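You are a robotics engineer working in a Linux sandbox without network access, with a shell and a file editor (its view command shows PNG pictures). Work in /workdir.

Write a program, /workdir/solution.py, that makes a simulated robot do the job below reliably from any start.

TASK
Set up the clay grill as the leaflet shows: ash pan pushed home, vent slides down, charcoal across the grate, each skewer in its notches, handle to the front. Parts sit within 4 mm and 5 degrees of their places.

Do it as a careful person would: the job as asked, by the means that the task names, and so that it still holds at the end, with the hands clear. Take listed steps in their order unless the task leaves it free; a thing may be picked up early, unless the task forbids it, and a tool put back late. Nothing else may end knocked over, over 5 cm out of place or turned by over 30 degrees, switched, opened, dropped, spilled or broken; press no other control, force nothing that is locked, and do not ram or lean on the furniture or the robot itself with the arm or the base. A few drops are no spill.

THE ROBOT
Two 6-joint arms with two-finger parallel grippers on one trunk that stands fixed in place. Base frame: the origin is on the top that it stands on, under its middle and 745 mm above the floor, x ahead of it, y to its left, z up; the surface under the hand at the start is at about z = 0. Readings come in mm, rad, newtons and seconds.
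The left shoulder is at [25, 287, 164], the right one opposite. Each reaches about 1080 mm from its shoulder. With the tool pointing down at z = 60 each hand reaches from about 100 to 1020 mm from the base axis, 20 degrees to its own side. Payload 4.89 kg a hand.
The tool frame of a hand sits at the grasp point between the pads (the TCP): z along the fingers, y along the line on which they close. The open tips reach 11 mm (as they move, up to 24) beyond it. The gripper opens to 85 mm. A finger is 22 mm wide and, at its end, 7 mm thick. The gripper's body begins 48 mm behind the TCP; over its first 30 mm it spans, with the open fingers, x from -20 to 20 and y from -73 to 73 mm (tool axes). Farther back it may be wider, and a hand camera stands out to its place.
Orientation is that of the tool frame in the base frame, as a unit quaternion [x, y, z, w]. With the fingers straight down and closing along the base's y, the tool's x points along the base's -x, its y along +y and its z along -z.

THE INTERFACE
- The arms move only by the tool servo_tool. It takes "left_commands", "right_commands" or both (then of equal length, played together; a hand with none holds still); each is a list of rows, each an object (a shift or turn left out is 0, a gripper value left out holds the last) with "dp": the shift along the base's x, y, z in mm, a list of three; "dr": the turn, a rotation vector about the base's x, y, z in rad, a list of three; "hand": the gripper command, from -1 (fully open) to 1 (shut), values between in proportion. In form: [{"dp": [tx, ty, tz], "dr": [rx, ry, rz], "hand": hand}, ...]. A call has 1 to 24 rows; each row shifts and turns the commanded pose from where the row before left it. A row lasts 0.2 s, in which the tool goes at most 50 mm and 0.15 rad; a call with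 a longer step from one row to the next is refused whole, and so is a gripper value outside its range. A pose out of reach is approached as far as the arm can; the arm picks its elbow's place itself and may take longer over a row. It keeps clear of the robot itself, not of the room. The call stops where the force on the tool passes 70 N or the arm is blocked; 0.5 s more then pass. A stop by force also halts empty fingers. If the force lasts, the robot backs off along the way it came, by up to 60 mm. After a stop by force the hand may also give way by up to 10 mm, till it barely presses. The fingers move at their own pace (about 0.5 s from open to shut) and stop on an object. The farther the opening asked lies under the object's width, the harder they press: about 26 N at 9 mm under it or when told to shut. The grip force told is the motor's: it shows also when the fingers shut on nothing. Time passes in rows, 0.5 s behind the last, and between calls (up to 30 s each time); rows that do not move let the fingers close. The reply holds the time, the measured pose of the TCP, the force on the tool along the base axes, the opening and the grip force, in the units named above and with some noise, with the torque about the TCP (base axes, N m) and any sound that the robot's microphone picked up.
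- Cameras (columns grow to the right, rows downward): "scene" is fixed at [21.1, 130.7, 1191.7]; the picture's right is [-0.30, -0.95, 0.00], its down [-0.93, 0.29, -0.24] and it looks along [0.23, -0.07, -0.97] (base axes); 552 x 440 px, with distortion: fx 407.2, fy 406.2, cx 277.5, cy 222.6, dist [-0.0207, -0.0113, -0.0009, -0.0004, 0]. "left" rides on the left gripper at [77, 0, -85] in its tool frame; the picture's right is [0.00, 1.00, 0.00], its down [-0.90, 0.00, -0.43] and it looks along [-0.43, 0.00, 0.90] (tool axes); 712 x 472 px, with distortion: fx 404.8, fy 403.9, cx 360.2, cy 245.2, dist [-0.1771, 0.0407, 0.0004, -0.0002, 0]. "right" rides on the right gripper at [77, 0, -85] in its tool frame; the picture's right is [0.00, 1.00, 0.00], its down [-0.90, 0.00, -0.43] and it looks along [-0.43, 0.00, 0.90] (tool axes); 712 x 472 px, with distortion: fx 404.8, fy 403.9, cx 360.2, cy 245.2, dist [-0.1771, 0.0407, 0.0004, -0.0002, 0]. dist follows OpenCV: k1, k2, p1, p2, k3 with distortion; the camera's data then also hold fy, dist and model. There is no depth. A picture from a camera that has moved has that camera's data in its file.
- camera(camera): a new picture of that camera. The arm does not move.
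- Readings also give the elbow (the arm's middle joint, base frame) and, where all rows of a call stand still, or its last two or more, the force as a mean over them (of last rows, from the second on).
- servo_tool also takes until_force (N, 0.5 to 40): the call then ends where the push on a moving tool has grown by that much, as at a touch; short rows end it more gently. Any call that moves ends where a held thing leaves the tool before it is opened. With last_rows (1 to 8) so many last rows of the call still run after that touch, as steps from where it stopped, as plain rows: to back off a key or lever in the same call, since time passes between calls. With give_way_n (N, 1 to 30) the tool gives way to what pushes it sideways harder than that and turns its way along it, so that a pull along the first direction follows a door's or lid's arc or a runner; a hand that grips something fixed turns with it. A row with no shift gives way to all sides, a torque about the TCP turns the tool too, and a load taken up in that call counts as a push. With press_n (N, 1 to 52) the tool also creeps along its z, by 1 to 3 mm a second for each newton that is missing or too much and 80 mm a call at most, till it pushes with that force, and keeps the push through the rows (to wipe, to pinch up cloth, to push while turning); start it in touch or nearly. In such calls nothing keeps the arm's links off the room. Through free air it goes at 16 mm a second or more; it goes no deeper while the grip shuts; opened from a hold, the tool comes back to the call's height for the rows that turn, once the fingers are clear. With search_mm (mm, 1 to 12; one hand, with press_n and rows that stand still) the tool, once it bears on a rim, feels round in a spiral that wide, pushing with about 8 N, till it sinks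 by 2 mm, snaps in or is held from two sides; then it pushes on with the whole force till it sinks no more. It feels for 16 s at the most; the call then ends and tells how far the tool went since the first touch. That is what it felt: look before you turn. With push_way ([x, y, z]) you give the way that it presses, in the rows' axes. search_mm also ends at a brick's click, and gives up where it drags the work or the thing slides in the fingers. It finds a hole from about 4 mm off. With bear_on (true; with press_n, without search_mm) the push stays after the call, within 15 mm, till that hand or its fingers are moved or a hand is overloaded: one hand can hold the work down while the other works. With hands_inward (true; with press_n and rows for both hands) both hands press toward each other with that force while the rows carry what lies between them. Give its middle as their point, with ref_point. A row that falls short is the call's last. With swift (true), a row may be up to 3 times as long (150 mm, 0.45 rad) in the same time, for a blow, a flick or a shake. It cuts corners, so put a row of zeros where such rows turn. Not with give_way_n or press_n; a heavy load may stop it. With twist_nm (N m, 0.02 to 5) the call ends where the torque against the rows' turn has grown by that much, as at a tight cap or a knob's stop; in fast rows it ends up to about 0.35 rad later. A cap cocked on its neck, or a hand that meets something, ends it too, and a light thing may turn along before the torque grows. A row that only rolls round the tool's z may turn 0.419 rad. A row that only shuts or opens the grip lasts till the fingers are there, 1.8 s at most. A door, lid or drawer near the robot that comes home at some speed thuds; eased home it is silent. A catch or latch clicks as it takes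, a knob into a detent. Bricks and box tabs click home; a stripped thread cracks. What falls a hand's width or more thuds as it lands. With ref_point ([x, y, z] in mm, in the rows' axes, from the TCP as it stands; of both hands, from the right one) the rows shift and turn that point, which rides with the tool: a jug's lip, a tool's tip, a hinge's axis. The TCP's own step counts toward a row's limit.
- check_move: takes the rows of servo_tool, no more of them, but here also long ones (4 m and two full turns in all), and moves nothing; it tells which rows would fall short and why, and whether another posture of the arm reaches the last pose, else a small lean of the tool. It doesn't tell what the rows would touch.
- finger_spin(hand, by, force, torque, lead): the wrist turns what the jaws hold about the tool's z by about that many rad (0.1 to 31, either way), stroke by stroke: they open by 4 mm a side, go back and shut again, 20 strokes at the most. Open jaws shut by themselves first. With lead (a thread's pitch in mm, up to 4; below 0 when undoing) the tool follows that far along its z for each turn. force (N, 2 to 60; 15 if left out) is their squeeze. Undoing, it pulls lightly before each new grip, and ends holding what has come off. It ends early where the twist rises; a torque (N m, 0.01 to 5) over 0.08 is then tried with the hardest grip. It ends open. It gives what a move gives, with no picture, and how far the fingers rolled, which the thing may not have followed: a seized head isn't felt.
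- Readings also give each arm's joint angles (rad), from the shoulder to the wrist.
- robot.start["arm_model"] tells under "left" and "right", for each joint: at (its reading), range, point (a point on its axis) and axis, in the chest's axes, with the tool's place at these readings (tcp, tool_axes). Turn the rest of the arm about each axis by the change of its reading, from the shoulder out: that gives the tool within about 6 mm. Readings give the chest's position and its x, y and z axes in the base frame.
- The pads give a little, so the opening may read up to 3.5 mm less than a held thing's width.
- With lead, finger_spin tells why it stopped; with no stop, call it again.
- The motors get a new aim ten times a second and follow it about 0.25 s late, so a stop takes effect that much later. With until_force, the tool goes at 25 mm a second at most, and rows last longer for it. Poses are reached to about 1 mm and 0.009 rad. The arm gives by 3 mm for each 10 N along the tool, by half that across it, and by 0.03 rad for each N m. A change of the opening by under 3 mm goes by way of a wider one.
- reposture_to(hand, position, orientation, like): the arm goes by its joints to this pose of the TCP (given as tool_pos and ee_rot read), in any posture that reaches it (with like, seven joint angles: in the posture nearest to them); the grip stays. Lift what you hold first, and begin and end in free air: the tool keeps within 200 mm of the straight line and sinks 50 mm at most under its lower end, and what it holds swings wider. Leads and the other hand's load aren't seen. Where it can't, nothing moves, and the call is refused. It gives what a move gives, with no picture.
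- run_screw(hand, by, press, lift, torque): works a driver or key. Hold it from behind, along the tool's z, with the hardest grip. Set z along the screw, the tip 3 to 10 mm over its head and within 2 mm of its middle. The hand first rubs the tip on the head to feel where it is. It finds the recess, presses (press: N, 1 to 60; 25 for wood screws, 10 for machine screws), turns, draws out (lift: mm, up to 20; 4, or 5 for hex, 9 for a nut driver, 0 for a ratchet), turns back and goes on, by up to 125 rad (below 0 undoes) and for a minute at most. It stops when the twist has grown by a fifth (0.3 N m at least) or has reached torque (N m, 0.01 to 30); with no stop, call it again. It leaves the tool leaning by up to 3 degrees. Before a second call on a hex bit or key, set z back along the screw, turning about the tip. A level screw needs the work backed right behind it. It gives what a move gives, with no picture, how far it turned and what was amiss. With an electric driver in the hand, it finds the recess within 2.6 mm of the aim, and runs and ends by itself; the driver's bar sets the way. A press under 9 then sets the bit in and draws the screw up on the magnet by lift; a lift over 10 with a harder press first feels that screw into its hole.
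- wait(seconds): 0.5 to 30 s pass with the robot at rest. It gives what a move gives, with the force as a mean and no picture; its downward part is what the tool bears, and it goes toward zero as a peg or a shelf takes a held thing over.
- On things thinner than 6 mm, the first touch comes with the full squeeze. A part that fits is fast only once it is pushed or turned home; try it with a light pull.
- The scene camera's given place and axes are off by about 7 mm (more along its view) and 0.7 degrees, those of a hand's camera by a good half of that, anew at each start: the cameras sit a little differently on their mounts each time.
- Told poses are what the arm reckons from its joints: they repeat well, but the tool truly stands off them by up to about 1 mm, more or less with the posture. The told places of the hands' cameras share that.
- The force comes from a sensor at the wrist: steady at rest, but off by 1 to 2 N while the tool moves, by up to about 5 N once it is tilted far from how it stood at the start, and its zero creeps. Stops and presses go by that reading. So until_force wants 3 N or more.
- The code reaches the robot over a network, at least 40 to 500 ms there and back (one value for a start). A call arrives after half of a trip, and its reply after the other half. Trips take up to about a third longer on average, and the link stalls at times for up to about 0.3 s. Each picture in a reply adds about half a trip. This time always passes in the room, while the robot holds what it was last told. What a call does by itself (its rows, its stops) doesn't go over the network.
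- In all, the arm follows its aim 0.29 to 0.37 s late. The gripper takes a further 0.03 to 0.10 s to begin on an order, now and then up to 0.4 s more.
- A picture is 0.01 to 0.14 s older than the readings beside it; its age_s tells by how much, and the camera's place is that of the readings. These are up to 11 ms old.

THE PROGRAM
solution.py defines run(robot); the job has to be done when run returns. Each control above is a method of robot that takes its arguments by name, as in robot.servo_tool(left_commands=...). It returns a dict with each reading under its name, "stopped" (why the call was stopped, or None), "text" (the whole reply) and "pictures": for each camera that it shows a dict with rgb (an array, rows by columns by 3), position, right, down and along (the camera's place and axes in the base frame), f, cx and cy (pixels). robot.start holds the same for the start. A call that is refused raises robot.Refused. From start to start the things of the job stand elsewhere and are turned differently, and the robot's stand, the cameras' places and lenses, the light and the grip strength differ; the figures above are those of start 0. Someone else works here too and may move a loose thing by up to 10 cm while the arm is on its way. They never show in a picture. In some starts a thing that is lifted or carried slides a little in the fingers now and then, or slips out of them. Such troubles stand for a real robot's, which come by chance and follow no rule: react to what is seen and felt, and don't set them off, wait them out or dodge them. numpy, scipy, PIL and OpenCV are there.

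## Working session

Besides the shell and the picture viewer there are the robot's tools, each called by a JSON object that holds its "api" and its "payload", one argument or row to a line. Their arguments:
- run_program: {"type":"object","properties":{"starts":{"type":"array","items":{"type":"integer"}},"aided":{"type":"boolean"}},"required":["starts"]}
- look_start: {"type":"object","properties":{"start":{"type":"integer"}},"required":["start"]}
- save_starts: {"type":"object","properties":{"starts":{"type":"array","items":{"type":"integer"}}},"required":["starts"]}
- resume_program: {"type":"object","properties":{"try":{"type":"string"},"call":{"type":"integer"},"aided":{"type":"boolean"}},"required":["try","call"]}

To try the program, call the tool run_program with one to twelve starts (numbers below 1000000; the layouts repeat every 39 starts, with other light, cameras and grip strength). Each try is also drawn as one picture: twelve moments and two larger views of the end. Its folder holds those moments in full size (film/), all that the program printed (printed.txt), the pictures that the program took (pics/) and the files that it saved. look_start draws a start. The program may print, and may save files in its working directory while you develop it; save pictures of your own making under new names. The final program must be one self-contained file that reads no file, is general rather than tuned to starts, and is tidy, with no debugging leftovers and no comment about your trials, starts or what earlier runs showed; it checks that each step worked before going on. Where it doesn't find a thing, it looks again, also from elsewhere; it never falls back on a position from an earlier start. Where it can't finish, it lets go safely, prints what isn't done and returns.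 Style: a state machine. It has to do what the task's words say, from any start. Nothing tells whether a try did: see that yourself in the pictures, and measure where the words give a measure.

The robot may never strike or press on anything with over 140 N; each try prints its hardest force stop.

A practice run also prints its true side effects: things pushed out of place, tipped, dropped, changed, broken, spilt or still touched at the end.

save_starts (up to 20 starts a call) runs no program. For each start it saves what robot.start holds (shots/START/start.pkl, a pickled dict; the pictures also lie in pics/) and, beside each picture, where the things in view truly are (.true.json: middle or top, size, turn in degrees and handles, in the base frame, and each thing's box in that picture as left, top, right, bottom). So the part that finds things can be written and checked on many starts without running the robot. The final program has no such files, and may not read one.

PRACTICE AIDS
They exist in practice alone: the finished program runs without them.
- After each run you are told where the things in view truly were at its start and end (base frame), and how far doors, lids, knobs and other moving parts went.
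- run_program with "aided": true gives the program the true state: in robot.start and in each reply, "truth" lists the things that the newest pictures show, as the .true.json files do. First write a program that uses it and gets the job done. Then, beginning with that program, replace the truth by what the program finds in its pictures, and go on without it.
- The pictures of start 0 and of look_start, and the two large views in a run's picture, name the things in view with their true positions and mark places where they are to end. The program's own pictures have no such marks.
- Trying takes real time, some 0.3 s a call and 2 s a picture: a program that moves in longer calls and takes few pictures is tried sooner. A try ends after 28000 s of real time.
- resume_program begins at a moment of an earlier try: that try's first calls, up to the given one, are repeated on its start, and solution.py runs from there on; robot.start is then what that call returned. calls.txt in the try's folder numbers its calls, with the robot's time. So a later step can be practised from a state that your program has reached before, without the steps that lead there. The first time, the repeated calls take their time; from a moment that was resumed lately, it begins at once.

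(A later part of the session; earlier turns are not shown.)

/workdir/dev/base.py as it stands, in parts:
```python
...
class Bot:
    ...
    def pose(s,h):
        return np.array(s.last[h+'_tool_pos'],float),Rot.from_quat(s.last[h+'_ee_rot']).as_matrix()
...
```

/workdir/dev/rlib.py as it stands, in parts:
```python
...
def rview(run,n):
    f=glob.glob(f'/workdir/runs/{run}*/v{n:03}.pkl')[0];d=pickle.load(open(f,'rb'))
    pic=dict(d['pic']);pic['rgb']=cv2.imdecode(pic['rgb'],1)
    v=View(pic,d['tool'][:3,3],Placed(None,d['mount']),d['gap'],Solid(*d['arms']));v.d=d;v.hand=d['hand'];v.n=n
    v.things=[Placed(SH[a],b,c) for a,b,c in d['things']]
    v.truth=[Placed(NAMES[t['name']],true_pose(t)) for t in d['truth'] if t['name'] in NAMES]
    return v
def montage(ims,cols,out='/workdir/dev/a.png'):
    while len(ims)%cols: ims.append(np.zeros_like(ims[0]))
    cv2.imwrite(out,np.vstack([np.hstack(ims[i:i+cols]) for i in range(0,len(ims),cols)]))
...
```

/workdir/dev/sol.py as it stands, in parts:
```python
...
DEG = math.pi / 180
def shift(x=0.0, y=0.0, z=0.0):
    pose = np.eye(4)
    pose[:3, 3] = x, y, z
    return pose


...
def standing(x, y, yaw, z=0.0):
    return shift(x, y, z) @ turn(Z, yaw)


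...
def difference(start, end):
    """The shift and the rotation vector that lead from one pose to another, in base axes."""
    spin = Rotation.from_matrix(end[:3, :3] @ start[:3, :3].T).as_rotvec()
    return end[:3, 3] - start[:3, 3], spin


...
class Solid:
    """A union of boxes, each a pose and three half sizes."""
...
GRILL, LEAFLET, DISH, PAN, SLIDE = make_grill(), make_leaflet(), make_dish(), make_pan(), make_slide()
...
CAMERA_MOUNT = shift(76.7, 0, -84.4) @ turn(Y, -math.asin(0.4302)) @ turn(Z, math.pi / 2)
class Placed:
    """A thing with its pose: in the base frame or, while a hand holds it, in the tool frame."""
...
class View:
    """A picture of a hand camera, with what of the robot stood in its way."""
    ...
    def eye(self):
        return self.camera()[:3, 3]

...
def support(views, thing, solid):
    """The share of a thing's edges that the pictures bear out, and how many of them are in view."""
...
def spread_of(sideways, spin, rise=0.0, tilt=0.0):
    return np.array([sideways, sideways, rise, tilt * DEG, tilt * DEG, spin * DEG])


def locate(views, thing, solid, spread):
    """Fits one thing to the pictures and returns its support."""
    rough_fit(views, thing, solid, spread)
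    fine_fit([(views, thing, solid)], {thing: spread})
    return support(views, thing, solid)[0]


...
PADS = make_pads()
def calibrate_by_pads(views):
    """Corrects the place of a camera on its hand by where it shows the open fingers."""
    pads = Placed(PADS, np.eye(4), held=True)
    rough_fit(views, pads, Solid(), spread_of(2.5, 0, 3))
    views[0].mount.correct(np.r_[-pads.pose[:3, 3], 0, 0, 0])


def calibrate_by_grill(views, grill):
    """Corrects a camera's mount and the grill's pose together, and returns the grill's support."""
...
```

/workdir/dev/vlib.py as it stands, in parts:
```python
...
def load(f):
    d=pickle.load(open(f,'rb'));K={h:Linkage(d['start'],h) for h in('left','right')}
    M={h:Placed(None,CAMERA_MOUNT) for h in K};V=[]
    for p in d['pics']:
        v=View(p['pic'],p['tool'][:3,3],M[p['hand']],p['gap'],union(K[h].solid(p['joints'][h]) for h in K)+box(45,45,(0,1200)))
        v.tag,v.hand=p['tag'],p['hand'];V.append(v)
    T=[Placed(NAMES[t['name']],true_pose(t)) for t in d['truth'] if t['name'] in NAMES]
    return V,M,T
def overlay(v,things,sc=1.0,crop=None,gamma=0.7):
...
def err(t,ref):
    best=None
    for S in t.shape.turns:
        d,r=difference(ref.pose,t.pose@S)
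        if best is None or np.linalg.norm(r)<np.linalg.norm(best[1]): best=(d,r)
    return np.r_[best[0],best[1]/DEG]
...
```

```bash
cd /workdir && cat dev/src/70_job.py dev/debug.py dev/rlib.py dev/vlib.py
```

```text
# -------------------------------------------------------------------------- the state machine

PARTS = Counter([FRAME, PAN, GRATE, LOG, LOG, LOG, BAR, BAR, DISH, *SKEWERS, SLIDE, SLIDE])
SURVEY = [(520, 30), (230, 30), (230, 330), (520, 330)], [(520, -570), (230, -570), (230, -270), (520, -270)]
IN_HAND = np.array([4, 0.6, 4, 1.2 * DEG, 4 * DEG, 1.0 * DEG])
PROBES = (0, 0), (0, 0), (1.3, 0), (-1.3, 0), (0, 1.3), (0, -1.3)
PATIENCE = 25


def survey_spots(middle, height):
    """For each hand, the spots from above which a camera at a height sees its side of the grill."""
    rows = np.arange(220, 700, 0.55 * height)
    return [[(x, middle + side * far) for far in np.arange(0.3 * height, 560, 0.6 * height) for x in rows]
            for side in (1, -1)]


class Job:
    """Each state is a method that does one thing, checks it and returns the next state."""

    def __init__(self, robot):
        self.robot = robot
        self.shop = Workshop(robot)
        self.planner = Planner(self.shop)
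        self.views, self.leads = [], []
        self.plan, self.tries, self.setbacks = None, 0, 0

    def run(self):
        state = self.survey
        while state:
            try:
                state = state()
            except (Setback, self.robot.Refused) as trouble:
                print("Setback:", trouble)
                self.setbacks += 1
                state = self.recover if self.setbacks < PATIENCE and state != self.finish else (
                    None if state == self.finish else self.finish)
        undone = [goal.name for goal in GOALS if goal.name not in self.shop.seated]
        print("Not done: " + ", ".join(undone) if undone else "The grill is set up.")

    def survey(self):
        """Pictures the whole table from above."""
        self.views = self.shop.survey(SURVEY)
        return self.find_grill

    def views_of(self, hand):
        return [view for view in self.views if view.mount is hand.mount]

    def find_grill(self):
        """Finds the two tall things, so that the hands can come lower."""
        shop = self.shop
        for hand in shop.hands:
            calibrate_by_pads(self.views_of(hand))
        shop.things = []
        area = WHOLE_TABLE
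        for shape in (GRILL, LEAFLET):
            found = likely_places(self.views, shape, area, shop.solid(), 1)
            if not found:
                raise Setback(f"the {shape.name} is not to be seen")
            shop.things.append(Placed(shape, found[0][1]))
            x, y = found[0][1][:2, 3]
            area = (x - 150, x + 450), (y - 550, y + 600)
        shop.fence()
        return self.calibrate

    def calibrate(self):
        """Learns how each camera sits on its hand, from close views of the grill's rim."""
        shop = self.shop
        grill = shop.all(GRILL)[0]
        for hand in shop.hands[::-1]:
            top, close = grill.pose[:3, 3] + 115 * Z, []
            for heading, height in ((-1.3, 240), (0, 190), (1.3, 240)):
                way = np.array([math.cos(heading), math.sin(heading), 0])
                poses = [station(top - 40 * way + (height + more) * Z, top + 45 * way, heading) for more in (0, 60)]
                close += shop.look_from(hand, poses)
            if calibrate_by_grill(self.views_of(hand) + close, grill) < 0.7:
                raise Setback("the grill is not where it was seen")
        return self.find_front

    def find_front(self):
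        """Tells the grill's front from its back by the seal over the slot."""
        shop = self.shop
        grill = shop.all(GRILL)[0]
        if grill.pose[0, 1] < 0:
            grill.pose = grill.pose @ turn(Z, math.pi)
        seal = moved(grill.pose, (41, -67.5, 79))
        front = front_shown(self.views, grill.pose)
        for hand in shop.hands:
            if front is None:
                front = front_shown(shop.look_at(hand, seal, 260 * Z - 130 * grill.pose[:3, 1]), grill.pose)
        if front is None:
            raise Setback("the grill's near side is not to be seen")
        if not front:
            grill.pose = grill.pose @ turn(Z, math.pi)
        shop.grill = grill
        return self.find_parts

    def missing(self):
        return PARTS - Counter(thing.shape for thing in self.shop.things)

    def searches(self):
        """Ever more views in which to look for parts, each with its area."""
        shop = self.shop
        middle = shop.grill.pose[1, 3]
        table = (0, 820), (middle - 640, middle + 600)
        views, leads, self.views, self.leads = self.views, self.leads, [], []
        for x, y, _ in leads[::-1]:
            for offset in ((0, 0, 380), (110, 0, 300), (-110, 0, 300)):
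                yield shop.look_near((x, y, 0), offset), ((x - 220, x + 220), (y - 220, y + 220))
        for height in (480, 400, 330):
            views = views or shop.survey(survey_spots(middle, height), height)
            yield views, table
            for view in views:
                x, y, _ = view.eye()
                yield [view], ((x - 260, x + 260), (max(y - 340, table[1][0]), min(y + 340, table[1][1])))
            views = []

    def find_parts(self):
        """Looks for the parts whose place isn't known, until each is found."""
        searches = self.searches()
        while set(self.missing()) - {DISH}:
            views, area = next(searches, (None, None))
            if views is None:
                print("Not to be seen: " + ", ".join(shape.name for shape in self.missing()))
                return self.finish
            for shape, count in self.missing().items() if views else ():
                self.shop.find(views, shape, area, count)
        self.shop.fence()
        return self.choose

    def choose(self):
        """Plans the next move toward the leaflet's first open step."""
        goal = next((goal for goal in GOALS if goal.name not in self.shop.seated), None)
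        if goal is None:
            return self.finish
        self.plan, self.tries = self.planner.next_move(goal), 0
        if self.plan is None:
            print(f"There is no way to bring the {goal.name} to its place.")
            return self.finish
        return self.approach

    def approach(self):
        """Brings the hand before the thing and measures it anew, from afar and from close by."""
        shop, (_, thing, hand, grip, _, _, poses) = self.shop, self.plan
        hand.set_gap(FULL_GAP)
        solid, views = shop.solid(thing), []
        spread = spread_of(2.5, 100 / thing.shape.radius + 0.3, 0.3)
        for distance in (STANDOFF + 0.7 * thing.shape.radius, STANDOFF):
            if not views and shop.reach(hand, backed(thing.pose @ grip.tool, distance), poses):
                views.append(shop.look(hand))
        if not views:
            self.planner.shun(self.plan)
            raise Setback(f"there is no way to the {thing.shape.name}")
        self.measure(views, thing, solid, spread)
        hand.set_gap(grip.opening)
        hand.move([backed(thing.pose @ grip.tool, 34)])
        views.append(shop.look(hand))
        self.measure(views, thing, solid, spread / 2)
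        return self.grip

    def measure(self, views, thing, solid, spread):
        locate(views, thing, solid, spread)
        if support(views[-1:], thing, solid)[0] < 0.55:
            self.lose(thing)
            raise Setback(f"the {thing.shape.name} is not where it was seen")

    def lose(self, thing):
        self.leads.append(thing.pose[:3, 3])
        self.shop.things.remove(thing)

    def grip(self):
        """Takes hold of the thing and lifts it clear."""
        shop, (_, thing, hand, grip, *_) = self.shop, self.plan
        tool = thing.pose @ grip.tool
        hand.move([backed(tool, 28), tool], step=5, until_force=7)
        hand.set_gap(0)
        if not holds(hand.gap, grip):
            self.lose(thing)
            raise Setback(f"the fingers read {hand.gap} mm on the {thing.shape.name}")
        hand.load = Placed(thing.shape, inverse(grip.tool), held=True)
        shop.things.remove(thing)
        hand.move([lifted(tool, hand.load.balls(), shop.room())], step=10)
        return self.carry

    def entry(self):
        """The tool poses that take the held part along its entry."""
        plan = self.plan
        return [pose @ inverse(plan.hand.load.pose) for pose in entry_poses(plan.goal, plan.base)]

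    def carry(self):
        if not self.shop.reach(self.plan.hand, self.entry()[0], self.entry()):
            raise Setback(f"there is no way to carry the {self.plan.goal.shape.name}")
        return self.align

    def align(self):
        """Measures the part in the hand, until it stands true before its entry."""
        shop, (_, thing, hand, grip, goal, base, _) = self.shop, self.plan
        for _ in range(3):
            views, believed = [shop.look(hand)], hand.load.pose
            for scale in (1, 3):
                hand.load.pose = believed
                if locate(views, hand.load, Solid(), scale * IN_HAND) > 0.7:
                    break
            else:
                hand.load.pose = believed
                raise Setback(f"the {thing.shape.name} is not seen in the hand")
            held = grip._replace(tool=inverse(hand.load.pose))
            if place_room(hand.arm, shop.room(), MAST, held, goal, base)[0] < -2:
                raise Setback(f"the {thing.shape.name} has slid too far in the fingers")
            distance, angle = apart(hand.aim, self.entry()[0])
            hand.move(self.entry()[:1], step=8, spin=0.05)
            if distance < 2.5 and angle < 2 * DEG:
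                break
        return self.seat

    def seat(self):
        """Moves the part along its entry until it meets something, which should be its place."""
        hand, goal = self.plan.hand, self.plan.goal
        probe = shift(*self.plan.base[:3, :2] @ PROBES[self.tries])
        *way, home = [probe @ pose for pose in self.entry()]
        inward = unit(home[:3, 3] - way[-1][:3, 3])
        near = shift(*-12 * inward) @ home
        stop = hand.follow([*way, near], step=4, until_force=goal.push)
        if not stop:
            hand.follow([shift(*2.5 * inward) @ home], step=1.5, until_force=goal.push)
        short = (home[:3, 3] - hand.pose[:3, 3]) @ inward
        if short < goal.short:
            return self.release
        self.tries += 1
        hand.move([pose for pose in way[::-1] if (hand.pose[:3, 3] - pose[:3, 3]) @ inward > 0], step=8)
        if self.tries == len(PROBES):
            self.planner.shun(self.plan)
            raise Setback(f"the {goal.shape.name} stays {short:.0f} mm short of its place")
        return self.align

    def release(self):
        shop, (_, thing, hand, grip, goal, base, _) = self.shop, self.plan
        thing.pose = base @ goal.place
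        hand.load = None
        shop.things.append(thing)
        hand.set_gap(release_gap(grip))
        hand.move([backed(hand.aim, 25)], step=8)
        hand.move([backed(hand.aim, STANDOFF - 25)])
        return self.verify if goal.name else self.choose

    def verify(self):
        """Looks whether the part sits in its place."""
        shop, (_, thing, hand, _, goal, *_) = self.shop, self.plan
        hand.set_gap(FULL_GAP)
        views = [shop.look(hand)]
        place = shop.grill.pose @ goal.place
        offset = shop.grill.pose[:3, :3] @ (*np.multiply(goal.side, 120), 200)
        views += shop.look_at(hand, place[:3, 3], offset)
        backing = locate(views, thing, shop.solid(thing), spread_of(1.2, 1, 1, 0.7))
        distance, angle = apart(thing.pose, place)
        shop.seated[goal.name] = thing
        return self.choose

    def recover(self):
        """After a setback: sets down what a hand still holds, or frees the hand and looks again."""
        shop = self.shop
        reply = self.robot.wait(seconds=0.5)
        for hand in shop.hands:
            hand.read(reply)
            hand.aim = hand.pose
        if not shop.grill:
            return self.survey
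        if self.plan:
            hand, grip = self.plan.hand, self.plan.grip
            if hand.load and holds(hand.gap, grip):
                plan, self.tries = self.planner.set_down(self.plan), 0
                self.plan = plan or self.plan
                return self.carry if plan else self.finish
            if hand.load:
                self.leads.append((hand.pose @ hand.load.pose)[:3, 3])
                hand.load = None
            if hand.gap < grip.opening - 3:
                hand.set_gap(grip.opening)
            if hand.pose[2, 3] < 180:
                hand.follow([backed(hand.aim)], step=15)
            hand.set_gap(FULL_GAP)
        self.plan = None
        return self.find_parts

    def finish(self):
        """Lets go of what is held and takes both hands out of the way."""
        shop = self.shop
        for hand in shop.hands:
            any(shop.park(hand, joints) for joints in shop.parks(hand))
        return None


def run(robot):
    Job(robot).run()


# ---- development hooks
import pickle, time as _time
np.set_printoptions(precision=1, suppress=True, linewidth=170)
_N={'clay grill':GRILL,'ash pan':PAN,'fire grate':GRATE,'charcoal log':LOG,'rim frame':FRAME,'notched bar':BAR,'vent slide':SLIDE,'dumpling skewer':DUMPLING,'leek skewer':LEEK,'meatball skewer':MEATBALL,'square dish':DISH,'leaflet':LEAFLET}
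_D=dict(job=None,state='',n=0,calls=0,t=0.0,truth=[])
def _true(shape,pose):
    c=moved(pose,np.array(shape.solid.edges()).reshape(-1,3));mid=(np.array(shape.solid.edges()).reshape(-1,3));mid=moved(pose,(mid.min(0)+mid.max(0))/2)
    T=[t for t in _D['truth'] if _N.get(t['name']) is shape]
    if not T: return ''
    t=min(T,key=lambda t:np.linalg.norm(mid-t['centre']))
    dy=(yaw_of(pose)/DEG-t['yaw']+180/len(shape.turns))%(360/len(shape.turns))-180/len(shape.turns)
    return f"vs truth {mid-t['centre']} yaw {dy:.1f} tilt {math.degrees(math.acos(min(1,pose[2,2]))):.1f}/{t['tilt']}"
class _Robot:
    def __init__(s,r): s.r=r;s.start=r.start;s.Refused=r.Refused
    def __getattr__(s,k):
        f=getattr(s.r,k)
        def g(**a):
            r=f(**a);_D['calls']+=1;_D['t']=r.get('time',_D['t'])
            if k=='camera': _D['truth']=r.get('truth') or [];_D['pic']=r['pictures'][a['camera']]
            elif r.get('stopped') or 'sound' in r['text'].lower():
                h='left' if 'left_commands' in a else 'right'
                print('      stop:',r.get('stopped'),np.array(r[h+'_wrist_force']),[l for l in r['text'].split('\n') if 'sound' in l.lower()])
            return r
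        return g
_look=Workshop.look
def _look2(shop,hand):
    v=_look(shop,hand);_D['n']+=1;v.n=_D['n']
    pic=dict(_D['pic']);pic['rgb']=cv2.imencode('.png',pic['rgb'])[1]
    idx=lambda t:(t.shape.name,t.pose.copy(),t.held)
    pickle.dump(dict(pic=pic,hand=hand.name,tool=hand.pose,gap=hand.gap,mount=hand.mount.pose,arms=(v.arms.poses,v.arms.halves),truth=_D['truth'],state=_D['state'],
        things=[idx(t) for t in shop.things+[h.load for h in shop.hands if h.load]]),open(f'v{v.n:03}.pkl','wb'))
    return v
Workshop.look=_look2
_locate=locate
def locate(views,thing,solid,spread):
    before=thing.pose.copy();s=_locate(views,thing,solid,spread)
    if _D['state'] not in('find_parts','find_lost'):
        d,r=difference(before,thing.pose);P=views[-1].tool@thing.pose if thing.held else thing.pose
        print(f"    fit v{[v.n for v in views]} {thing.shape.name}{' held' if thing.held else ''} s={s:.2f} last={np.array(support(views[-1:],thing,solid)).round(2).tolist()} d={d} r={r/DEG}",_true(thing.shape,P))
    return s
def _wrap(name):
    f=getattr(Job,name)
    def g(job):
        _D['state']=name;t0=_time.process_time();r=f(job);p=job.plan
        if name=='choose' and r==job.approach:
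            z=p.grip.tool[:3,2];print(f"[{_D['calls']} t={_D['t']:.0f}] PLAN {p.thing.shape.name} at {p.thing.pose[:3,3]} -> {p.goal.name or p.goal.place[:2,3]} {p.hand.name} lean {math.degrees(math.acos(-z[2])):.0f} x {p.grip.tool[:3,0]} open {p.grip.opening} cost {p.cost:.1f} cpu {_time.process_time()-t0:.1f}")
        if name=='grip': print('    gap',p.hand.gap,'force',p.hand.force)
        if name=='seat' and r==job.release:
            B=job.shop.grill.pose if p.goal.name else p.base;d,r2=difference(p.goal.place,inverse(B)@p.hand.pose@p.hand.load.pose);print('    seated off',d,r2/DEG,'force',p.hand.force,'tries',job.tries)
        if name=='seat' and r!=job.release: print('    not seated, try',job.tries)
        if name=='find_parts': print('   found',[(t.shape.name[:6],*t.pose[:2,3].round().astype(int).tolist(),round(yaw_of(t.pose)/DEG)) for t in job.shop.things],f'cpu {_time.process_time()-t0:.1f}')
        return r
    setattr(Job,name,g)
for _n in 'survey find_grill calibrate find_front find_parts find_lost choose approach grip carry align seat release verify recover review finish'.split():
    if hasattr(Job,_n): _wrap(_n)
def run(robot):
    Job(_Robot(robot)).run();print('calls',_D['calls'],'pics',_D['n'],'time',_D['t'],'cpu',_time.process_time())
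from vlib import *
SH={s.name:s for s in NAMES.values()}
def rview(run,n):
    f=glob.glob(f'/workdir/runs/{run}*/v{n:03}.pkl')[0];d=pickle.load(open(f,'rb'))
    pic=dict(d['pic']);pic['rgb']=cv2.imdecode(pic['rgb'],1)
    v=View(pic,d['tool'][:3,3],Placed(None,d['mount']),d['gap'],Solid(*d['arms']));v.d=d;v.hand=d['hand'];v.n=n
    v.things=[Placed(SH[a],b,c) for a,b,c in d['things']]
    v.truth=[Placed(NAMES[t['name']],true_pose(t)) for t in d['truth'] if t['name'] in NAMES]
    return v
def montage(ims,cols,out='/workdir/dev/a.png'):
    while len(ims)%cols: ims.append(np.zeros_like(ims[0]))
    cv2.imwrite(out,np.vstack([np.hstack(ims[i:i+cols]) for i in range(0,len(ims),cols)]))
if __name__=='__main__':
    run=sys.argv[1];mode=sys.argv[2];ns=list(map(int,sys.argv[3:]));ims=[]
    for n in ns:
        v=rview(run,n);im=overlay(v,[t for t in {'t':v.truth,'b':v.things,'n':[]}[mode] if t.shape is not LEAFLET],1.0 if len(ns)<7 else 0.7)
        cv2.putText(im,f"{n} {v.d['state']} {v.hand}",(5,20),0,0.6,(0,255,255),2);ims.append(im)
    montage(ims,1 if len(ns)==1 else 2 if len(ns)<7 else 3)
import pickle,glob,time,sys
from sol import *
np.set_printoptions(precision=2,suppress=True,linewidth=170)
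NAMES={'clay grill':GRILL,'ash pan':PAN,'fire grate':GRATE,'charcoal log':LOG,'rim frame':FRAME,'notched bar':BAR,'vent slide':SLIDE,'dumpling skewer':DUMPLING,'leek skewer':LEEK,'meatball skewer':MEATBALL,'square dish':DISH,'leaflet':LEAFLET}
def true_pose(t):
    s=NAMES[t['name']];P=standing(*t['centre'][:2],t['yaw']*DEG,t['foot_top_z'][0]+s.height)
    return P@shift(y=16.5) if 'skewer' in t['name'] else P
def load(f):
    d=pickle.load(open(f,'rb'));K={h:Linkage(d['start'],h) for h in('left','right')}
    M={h:Placed(None,CAMERA_MOUNT) for h in K};V=[]
    for p in d['pics']:
        v=View(p['pic'],p['tool'][:3,3],M[p['hand']],p['gap'],union(K[h].solid(p['joints'][h]) for h in K)+box(45,45,(0,1200)))
        v.tag,v.hand=p['tag'],p['hand'];V.append(v)
    T=[Placed(NAMES[t['name']],true_pose(t)) for t in d['truth'] if t['name'] in NAMES]
    return V,M,T
def overlay(v,things,sc=1.0,crop=None,gamma=0.7):
    im=v.rgb[:,:,::-1];im=(255*(im/np.percentile(im,99.5)).clip(0,1)**gamma).astype(np.uint8);im=cv2.resize(im,None,fx=sc,fy=sc,interpolation=cv2.INTER_CUBIC)
    for t in things:
        for tr in traces([v],t,union(o.solid() for o in things if o is not t and not o.held)):
            m,trust=tr.nearest(np.zeros(len(tr.weights)),1.3)
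            for u,k in zip((tr.pixels+0.5)*sc-0.5,trust): cv2.circle(im,(int(round(u[0])),int(round(u[1]))),1 if sc>1.4 else 0,(0,255,0) if k>0.35 else (0,0,255),-1)
    im=im[::-1,::-1]
    if crop: im=im[int(crop[1]*sc):int(crop[3]*sc),int(crop[0]*sc):int(crop[2]*sc)]
    return im.copy()
def err(t,ref):
    best=None
    for S in t.shape.turns:
        d,r=difference(ref.pose,t.pose@S)
        if best is None or np.linalg.norm(r)<np.linalg.norm(best[1]): best=(d,r)
    return np.r_[best[0],best[1]/DEG]
def calibrate(V,M,g0):
    G={}
    for h in M:
        W=[v for v in V if v.hand==h];pads=Placed(PADS,np.eye(4),True)
        rough_fit(W[:3],pads,Solid(),np.array([2.5,2.5,3,0,0,0]));M[h].correct(np.r_[-pads.pose[:3,3],0,0,0]);pads.pose=np.eye(4)
        g=Placed(GRILL,g0.pose);rough_fit(W,g,Solid(),spread_of(4,2))
        fine_fit([(W,g,Solid()),(W[-1:],pads,Solid())],{g:spread_of(5,2,0.3),M[h]:spread_of(3,.4,3,.4)},(4,2.5,1.6,1,1))
        G[h]=g
    return G
def edge_offsets(items,width=2.0,show=10):
    """items: (views,thing,solid); per straight edge (folded by symmetry) the offset in mm in the thing's frame"""
    acc={}
    for W,t,solid in items:
        for v in W:
            for tr in traces([v],t,solid,1e-9):
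                m,k=tr.nearest(np.zeros(len(tr.weights)),width)
                S=tr.slopes[t][:,:3]@t.pose[:3,:3]
                for row,s,mi,ki,w in zip(tr.rows,S,m,k,tr.weights):
                    ax=np.abs(row[3:6]).argmax();p=row[:3].copy();sg=np.where(p<0,-1,1)
                    if row[8]!=0: continue
                    if len(t.shape.turns)==1 and t.shape is not PADS:
                        sg[{PAN:1,SLIDE:0}.get(t.shape,1)]=1
                    if t.shape is PADS: sg[0]=sg[2]=1
                    p=p*sg;p[ax]=np.nan
                    acc.setdefault(tuple('.' if np.isnan(x) else round(float(x),1) for x in p),[]).append([*(s*sg),mi,ki*w,w])
    for key,A in sorted(acc.items(),key=lambda kv:-len(kv[1]))[:show]:
        A=np.array(A);S=A[:,:3].copy();S[:,key.index('.')]=0;w=A[:,4]
        x=np.zeros(3)
        for _ in range(5):
            ww=w/(1+((A[:,3]-S@x)/0.6)**2);x=np.linalg.solve(S.T@(S*ww[:,None])+np.eye(3)*3,S.T@(ww*A[:,3]))
        print('   ',key,len(A),'trust',round(w.sum()/A[:,5].sum(),2),'offset',x,'res',round(float(np.median(abs(A[:,3]-S@x))),2))
def load_old(files):
    M={h:Placed(None,CAMERA_MOUNT) for h in('left','right')};V=[];T={}
    for f,h in files:
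        d=pickle.load(open(f,'rb'));s=d['state']
        v=View(d['pic'],s[h+'_tool_pos'],M[h],s[h+'_finger_gap'],Solid());v.tag=f.split('/')[-1][:-4];v.hand=h;V.append(v)
        for t in d['truth']:
            if t['name'] in NAMES: T[(t['name'],tuple(t['centre']))]=Placed(NAMES[t['name']],true_pose(t))
    return V,M,list(T.values())
```

```bash
cd /workdir/dev && head -c 1500 ../runs/013_start18/printed.txt; python3 rlib.py 013_start18 t 1 2 3 4 5 6 7 8 9 10 11 12; cat s1.py; ls ../runs/013_start18 | head -30
```

```text
Setback: the grill is not where it was seen
Setback: the grill is not where it was seen
Setback: the grill is not where it was seen
Setback: the grill is not where it was seen
Setback: the grill is not where it was seen
Setback: the grill is not where it was seen
Setback: the grill is not where it was seen
Setback: the grill is not where it was seen
Setback: the grill is not where it was seen
Setback: the grill is not where it was seen
Setback: the grill is not where it was seen
Setback: the grill is not where it was seen
Setback: the grill is not where it was seen
Setback: the grill is not where it was seen
Setback: the grill is not where it was seen
Setback: the grill is not where it was seen
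Setback: the grill is not where it was seen
Setback: the grill is not where it was seen
Setback: the grill is not where it was seen
Setback: the grill is not where it was seen
Setback: the grill is not where it was seen
Setback: the grill is not where it was seen
Setback: the grill is not where it was seen
Setback: the grill is not where it was seen
Setback: the grill is not where it was seen
Not done: ash pan, right vent slide, left vent slide, grate, left log, right log, middle log, rim frame, back bar, front bar, dumpling skewer, leek skewer, meatball skewer
calls 802 pics 350 time 1566.2 cpu 79.97231232
from rlib import *
def survey(run):
    V=[]
    for n in range(1,17):
        try: v=rview(run,n)
        except IndexError: break
        if v.d['state'] in('survey','calibrate'): V.append(v)
    M={h:Placed(None,CAMERA_MOUNT) for h in('left','right')}
    for v in V: v.mount=M[v.hand]
    T={}
    for v in V:
        for t in v.truth: T[t.shape.name,tuple(t.pose[:2,3].round())]=t
    T=list(T.values());g=Placed(GRILL,[t for t in T if t.shape is GRILL][0].pose)
    for h in('right','left'):
        W=[v for v in V if v.hand==h];calibrate_by_pads([v for v in W if v.d['state']=='survey']);calibrate_by_grill(W,g)
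    return V,T,g
if __name__=='__main__':
  for run in sys.argv[1:]:
    V,T,g=survey(run)
    for shape,count in((LOG,3),(SLIDE,2)):
        solid=union(t.solid() for t in T if t.shape not in(shape,DISH,SLIDE))
        cell=shape.look[1];spread = spread_of(1.3 * cell, 40 * cell / shape.radius + 0.5, 0)
        for sc,P in likely_places(V,shape,((0,820),(-600,640)),solid,count+3):
            t=Placed(shape,P@shift(z=shape.height));s=locate(V,t,solid,spread)
            e=min((err(t,r) for r in T if r.shape is shape),key=lambda e:np.linalg.norm(e[:2]))
            print(shape.name,round(sc,2),round(s,2),t.pose[:2,3],e[[0,1,5]],[(v.n,*np.round(support([v],t,solid),2).tolist()) for v in V if support([v],t,solid)[1]>3])
calls.txt
film
film.png
pics
printed.txt
solution.py
v001.pkl
v002.pkl
v003.pkl
v004.pkl
v005.pkl
v006.pkl
v007.pkl
v008.pkl
v009.pkl
v010.pkl
v011.pkl
v012.pkl
v013.pkl
v014.pkl
v015.pkl
v016.pkl
v017.pkl
v018.pkl
v019.pkl
v020.pkl
v021.pkl
v022.pkl
v023.pkl
v024.pkl
```

View /workdir/dev/a.png

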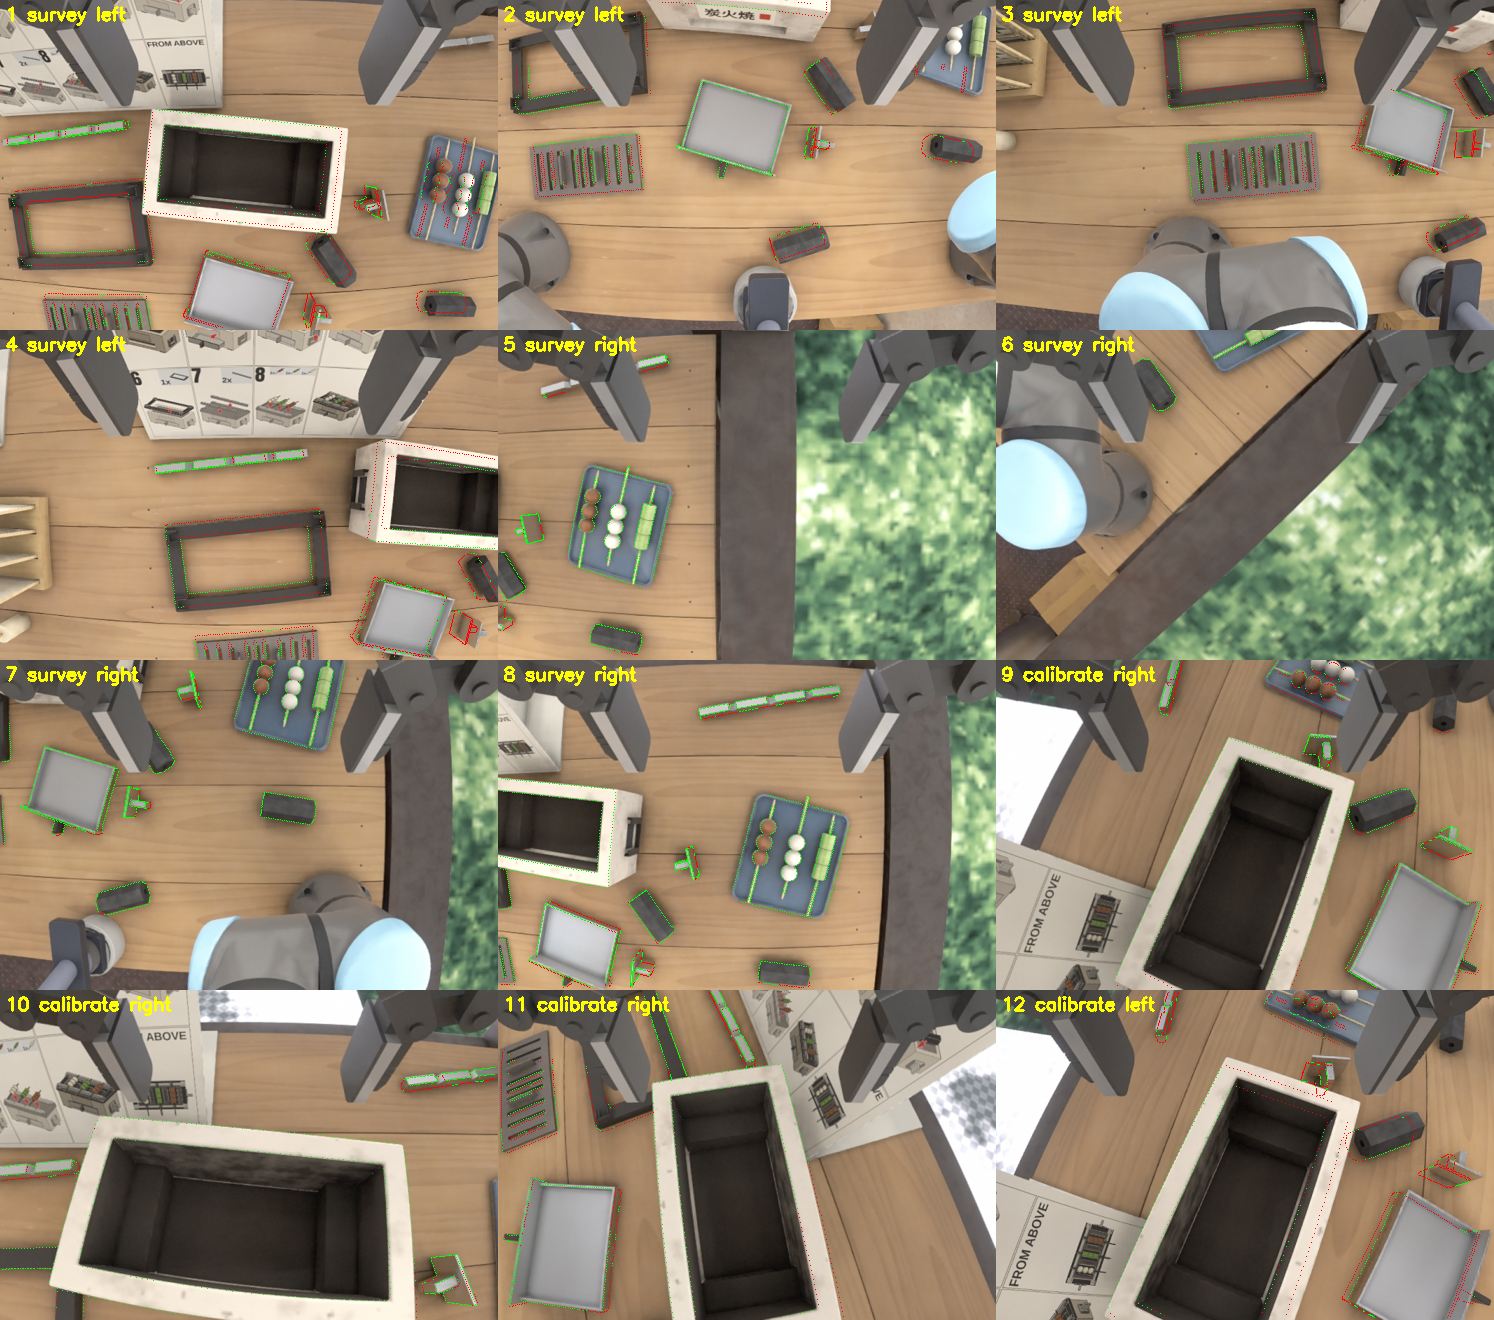

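```bash
cd /workdir/dev && cat > c1.py <<'E'
from rlib import *
def views(run):
    V=[]
    for n in range(1,15):
        try: v=rview(run,n)
        except IndexError: break
        if v.d['state'] in('survey','calibrate'): V.append(v)
    M={h:Placed(None,CAMERA_MOUNT) for h in('left','right')}
    for v in V: v.mount=M[v.hand]
    g=[t for v in V for t in v.truth if t.shape is GRILL][0]
    return V,M,g
if __name__=='__main__':
  for run in sys.argv[1:]:
    V,M,g0=views(run);g=Placed(GRILL,standing(2,-2,0)@g0.pose)
    for h in('right','left'):
        W=[v for v in V if v.hand==h];calibrate_by_pads([v for v in W if v.d['state']=='survey'])
        d,r=difference(CAMERA_MOUNT,M[h].pose);print(run,h,'pads',d,support(W[-1:],Placed(PADS,np.eye(4),True),Solid()))
        for i in range(3):
            s=calibrate_by_grill(W,g);d,r=difference(CAMERA_MOUNT,M[h].pose)
            print('   ',round(s,2),d,r/DEG,err(g,g0),[round(support([v],g,Solid())[0],2) for v in W],round(support(W[-1:],Placed(PADS,np.eye(4),True),Solid())[0],2))
E
python3 c1.py 013_start18 013_start1/.. 013_start4 013_start15 2>&1 | head -60; ls ../runs
```

```text
013_start18 right pads [ 0.22  0.51 -2.83] (np.float64(0.9702689727779085), np.float64(117.83522255470146))
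    0.99 [-0.32  0.72 -3.57] [ 0.19  0.34 -0.08] [-0.55 -0.5  -0.61  0.    0.   -0.12] [0.0, 0.0, 0.0, np.float64(0.98), np.float64(0.99), np.float64(0.99), np.float64(0.99)] 0.98
    0.99 [-0.32  0.75 -3.4 ] [ 0.2   0.34 -0.06] [-0.55 -0.5  -0.8   0.    0.   -0.14] [0.0, 0.0, 0.0, np.float64(0.98), np.float64(0.99), np.float64(0.99), np.float64(0.99)] 0.98
    0.99 [-0.32  0.76 -3.35] [ 0.2   0.34 -0.06] [-0.55 -0.5  -0.86  0.    0.   -0.14] [0.0, 0.0, 0.0, np.float64(0.98), np.float64(0.99), np.float64(0.99), np.float64(0.99)] 0.97
013_start18 left pads [-5.59 -1.76 -0.41] (np.float64(0.4986714563815649), np.float64(118.66786639367132))
    0.47 [-5.57 -0.5  -1.25] [0.06 0.31 0.61] [ 0.67  6.3  -0.06  0.    0.   -0.52] [np.float64(0.56), np.float64(0.17), 0.0, np.float64(0.58), np.float64(0.57), np.float64(0.47), np.float64(0.74)] 0.55
    0.49 [-5.73 -0.57 -2.46] [0.05 0.42 0.59] [ 0.61  6.19  1.    0.    0.   -0.54] [np.float64(0.55), np.float64(0.19), 0.0, np.float64(0.58), np.float64(0.58), np.float64(0.49), np.float64(0.74)] 0.53
    0.5 [-5.87 -0.64 -3.46] [0.03 0.51 0.57] [ 0.54  6.1   1.95  0.    0.   -0.54] [np.float64(0.56), np.float64(0.2), 0.0, np.float64(0.59), np.float64(0.58), np.float64(0.5), np.float64(0.74)] 0.52
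Traceback (most recent call last):
  File "/workdir/dev/c1.py", line 14, in <module>
    V,M,g0=views(run);g=Placed(GRILL,standing(2,-2,0)@g0.pose)
           ~~~~~^^^^^
  File "/workdir/dev/c1.py", line 10, in views
    g=[t for v in V for t in v.truth if t.shape is GRILL][0]
      ~~~~~~~~~~~~~~~~~~~~~~~~~~~~~~~~~~~~~~~~~~~~~~~~~~~^^^
IndexError: list index out of range
002_start1
004_start1
005_start1
006_start1
007_start1
008_start1
009_start30
010_start34
011_start0
011_start12
011_start19
011_start22
011_start29
011_start34
011_start37
011_start6
012_start1
012_start4
013_start1
013_start15
013_start18
013_start4
```

```bash
cd /workdir/dev && cat > c2.py <<'E'
from rlib import *
import pickle
def pads_fit(views):
    found=[]
    for x,y in itertools.product((0,-5,5),repeat=2):
        pads=Placed(PADS,shift(x,y),held=True)
        found.append((locate(views,pads,Solid(),spread_of(2.5,0,4)),pads.pose[:3,3]))
    return found
for n in range(39):
    s=pickle.load(open(f'../shots/{n}/start.pkl','rb'))
    for h in('left','right'):
        v=View(s['pictures'][h],s[h+'_tool_pos'],Placed(None,CAMERA_MOUNT),85,Solid())
        t=time.time();f=pads_fit([v]);b=max(f,key=lambda p:p[0])
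        print(n,h,round(f[0][0],2),round(b[0],2),-b[1],sum(a>b[0]-0.03 for a,_ in f),round(time.time()-t,2),end=' | ')
    print()
E
python3 c2.py
```

```text
0 left 0.97 0.97 [ 1.78 -2.21 -0.61] 7 0.13 | 0 right 0.96 0.96 [-2.06  3.06  5.97] 6 0.11 | 
1 left 0.95 0.95 [ 0.81 -2.7   2.1 ] 7 0.12 | 1 right 0.93 0.94 [-3.86 -2.28  4.35] 5 0.11 | 
2 left 0.97 0.97 [ 2.71  4.23 -2.99] 6 0.11 | 2 right 0.89 0.89 [-3.3   1.16 -1.24] 7 0.1 | 
3 left 0.97 0.97 [ 3.   -0.49 -9.06] 6 0.11 | 3 right 0.97 0.97 [-2.17 -4.87 -2.03] 5 0.11 | 
4 left 0.93 0.93 [-1.11  1.89 -1.35] 7 0.12 | 4 right 0.93 0.93 [ 0.42  4.01 -3.29] 6 0.12 | 
5 left 0.96 0.96 [ 0.21 -0.94 -0.54] 8 0.12 | 5 right 0.96 0.96 [-4.88  0.6   6.39] 5 0.13 | 
6 left 0.97 0.97 [-5.3   0.08  6.7 ] 5 0.13 | 6 right 0.96 0.96 [ 2.06 -1.51 -3.31] 8 0.13 | 
7 left 0.93 0.94 [ 5.85  3.71 -6.2 ] 4 0.13 | 7 right 0.97 0.97 [-0.21 -1.88 -4.69] 8 0.13 | 
8 left 0.64 0.97 [-6.35 -4.14  3.79] 3 0.13 | 8 right 0.97 0.97 [-3.68  3.55  2.12] 5 0.12 | 
9 left 0.95 0.95 [-1.71 -1.26 -3.25] 8 0.12 | 9 right 0.97 0.97 [-1.93 -4.39  6.66] 4 0.13 | 
10 left 0.89 0.89 [-1.76  1.74  4.34] 4 0.12 | 10 right 0.74 0.82 [-3.03 -1.13  2.27] 2 0.12 | 
11 left 0.95 0.95 [1.91 0.69 1.55] 8 0.13 | 11 right 0.95 0.95 [-0.23  0.6   0.76] 8 0.12 | 
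12 left 0.93 0.93 [-0.16 -2.95  3.55] 7 0.12 | 12 right 0.98 0.98 [ 2.27  2.27 -3.06] 8 0.12 | 
13 left 0.97 0.97 [ 1.21  1.73 -8.81] 6 0.11 | 13 right 0.97 0.97 [-3.44  0.81 -1.25] 6 0.11 | 
14 left 0.88 0.88 [-0.39  2.74  4.3 ] 7 0.12 | 14 right 0.96 0.96 [-0.97 -1.75  1.7 ] 8 0.12 | 
15 left 0.97 0.97 [ 1.32  1.02 -1.64] 8 0.12 | 15 right 0.96 0.96 [-2.22  0.06  4.51] 7 0.12 | 
16 left 0.97 0.97 [-5.06 -0.92  5.48] 5 0.11 | 16 right 0.97 0.97 [-0.56 -1.67  2.09] 8 0.11 | 
17 left 0.95 0.96 [ 2.89 -0.23 -3.34] 9 0.12 | 17 right 0.97 0.97 [-0.66 -3.25 -1.48] 7 0.12 | 
18 left 0.62 0.7 [-8.79  0.93  3.33] 1 0.12 | 18 right 0.98 0.98 [ 0.16  0.53 -3.04] 9 0.11 | 
19 left 0.87 0.87 [ 1.03 -1.82 -3.36] 7 0.11 | 19 right 0.97 0.97 [ 2.36  3.98 -0.96] 6 0.12 | 
20 left 0.89 0.89 [-1.77 -0.49 -1.28] 8 0.13 | 20 right 0.97 0.97 [ 1.48 -0.8  -3.93] 9 0.12 | 
21 left 0.97 0.97 [ 3.75  0.97 -2.3 ] 8 0.11 | 21 right 0.7 0.96 [-2.41  8.92  3.23] 3 0.12 | 
22 left 0.95 0.95 [ 2.53  1.51 -2.54] 8 0.12 | 22 right 0.98 0.98 [-2.3   2.14 -4.1 ] 7 0.12 | 
23 left 0.97 0.97 [ 1.93 -2.3   3.75] 7 0.12 | 23 right 0.96 0.96 [-2.59  1.9  -0.41] 8 0.11 | 
24 left 0.96 0.96 [-3.91  2.52  1.22] 5 0.11 | 24 right 0.98 0.98 [ 3.32  1.52 -4.04] 8 0.12 | 
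25 left 0.91 0.91 [-1.21  1.99 -3.26] 7 0.12 | 25 right 0.97 0.97 [ 0.6   1.66 -9.01] 5 0.12 | 
26 left 0.87 0.88 [ 0.18 -0.45  2.34] 8 0.11 | 26 right 0.97 0.97 [ 0.08  1.48 -2.97] 7 0.11 | 
27 left 0.96 0.96 [  1.72  -2.09 -10.63] 3 0.12 | 27 right 0.97 0.97 [ 3.21 -4.22 -9.5 ] 3 0.12 | 
28 left 0.95 0.95 [ 0.81 -1.22  0.54] 8 0.12 | 28 right 0.97 0.97 [-1.54 -2.65 -1.72] 8 0.11 | 
29 left 0.93 0.93 [-1.19  4.27  0.69] 5 0.12 | 29 right 0.93 0.93 [ 3.96  2.91 -3.13] 7 0.12 | 
30 left 0.88 0.9 [-1.79  3.77 -1.14] 6 0.13 | 30 right 0.97 0.97 [-2.87 -3.74  1.97] 6 0.12 | 
31 left 0.91 0.91 [ 2.04 -0.88  3.11] 8 0.11 | 31 right 0.96 0.96 [-5.98 -0.49  2.05] 5 0.11 | 
32 left 0.95 0.95 [3.41 0.5  0.63] 8 0.12 | 32 right 0.96 0.96 [ 0.87 -1.26  0.7 ] 8 0.12 | 
33 left 0.92 0.92 [-0.66 -0.2  -3.93] 8 0.12 | 33 right 0.97 0.97 [-5.53 -3.12  3.78] 5 0.11 | 
34 left 0.97 0.97 [ 4.86  1.29 -0.31] 7 0.11 | 34 right 0.97 0.97 [-0.92  2.94 -1.96] 7 0.11 | 
35 left 0.97 0.97 [ 4.1  -1.39 -6.33] 7 0.12 | 35 right 0.97 0.97 [ 3.05  0.09 -4.73] 7 0.12 | 
36 left 0.97 0.97 [ 2.53 -4.08 -4.2 ] 6 0.12 | 36 right 0.98 0.98 [-0.43 -3.11  0.42] 7 0.11 | 
37 left 0.94 0.94 [ 2.82 -1.72  0.4 ] 8 0.11 | 37 right 0.98 0.98 [ 3.91  1.85 -3.41] 7 0.12 | 
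38 left 0.95 0.95 [ 1.2   3.23 -1.19] 6 0.12 | 38 right 0.98 0.98 [ 0.18  4.76 -1.23] 6 0.12 | 
```

```bash
cd /workdir/dev && cat > c3.py <<'E'
from rlib import *
import pickle
ims=[]
for n,h in((18,'left'),(10,'right'),(8,'left'),(26,'left')):
    s=pickle.load(open(f'../shots/{n}/start.pkl','rb'))
    v=View(s['pictures'][h],s[h+'_tool_pos'],Placed(None,CAMERA_MOUNT),85,Solid())
    found=[]
    for x,y,z in itertools.product((0,-5,5,-10,10),(0,-5,5,-10,10),(0,-8,8)):
        pads=Placed(PADS,shift(x,y,z),held=True)
        found.append((locate([v],pads,Solid(),spread_of(2.5,0,4)),pads))
    found.sort(key=lambda p:-p[0])
    print(n,h,[(round(a,2),(-p.pose[:3,3]).round(1).tolist()) for a,p in found[:40:6]])
    ims.append(overlay(v,[found[0][1]],1.0,(0,0,712,240)))
montage(ims,2)
E
python3 c3.py
```

```text
18 left [(np.float64(0.91), [-8.7, 0.9, 13.4]), (np.float64(0.66), [-8.8, 0.9, 1.0]), (np.float64(0.62), [-5.3, -1.7, 8.5]), (np.float64(0.56), [-7.5, -0.0, 11.8]), (np.float64(0.52), [12.9, 12.8, -6.9]), (np.float64(0.49), [0.2, -6.0, 0.1]), (np.float64(0.47), [14.1, -11.2, -10.1])]
10 right [(np.float64(0.95), [-3.0, -1.1, 8.4]), (np.float64(0.95), [-3.0, -1.1, 8.4]), (np.float64(0.75), [-3.0, -1.1, -0.6]), (np.float64(0.69), [0.7, -3.8, 2.7]), (np.float64(0.64), [-3.0, -1.1, -5.4]), (np.float64(0.63), [0.7, 1.5, 3.5]), (np.float64(0.6), [0.7, 1.5, -3.7])]
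8 left [(np.float64(0.97), [-6.4, -4.1, 3.8]), (np.float64(0.97), [-6.4, -4.1, 3.8]), (np.float64(0.97), [-6.4, -4.1, 3.8]), (np.float64(0.64), [-2.7, -1.7, -2.2]), (np.float64(0.61), [-6.3, -4.1, -8.7]), (np.float64(0.56), [-1.7, -0.9, -4.0]), (np.float64(0.52), [-4.9, -3.2, 1.3])]
26 left [(np.float64(0.88), [0.2, -0.5, 2.4]), (np.float64(0.88), [0.2, -0.4, 2.3]), (np.float64(0.88), [0.2, -0.4, 2.3]), (np.float64(0.76), [0.2, -0.5, -4.5]), (np.float64(0.66), [4.2, -3.2, -4.1]), (np.float64(0.65), [0.3, -0.5, -9.1]), (np.float64(0.56), [-5.7, 2.0, 7.0])]
```

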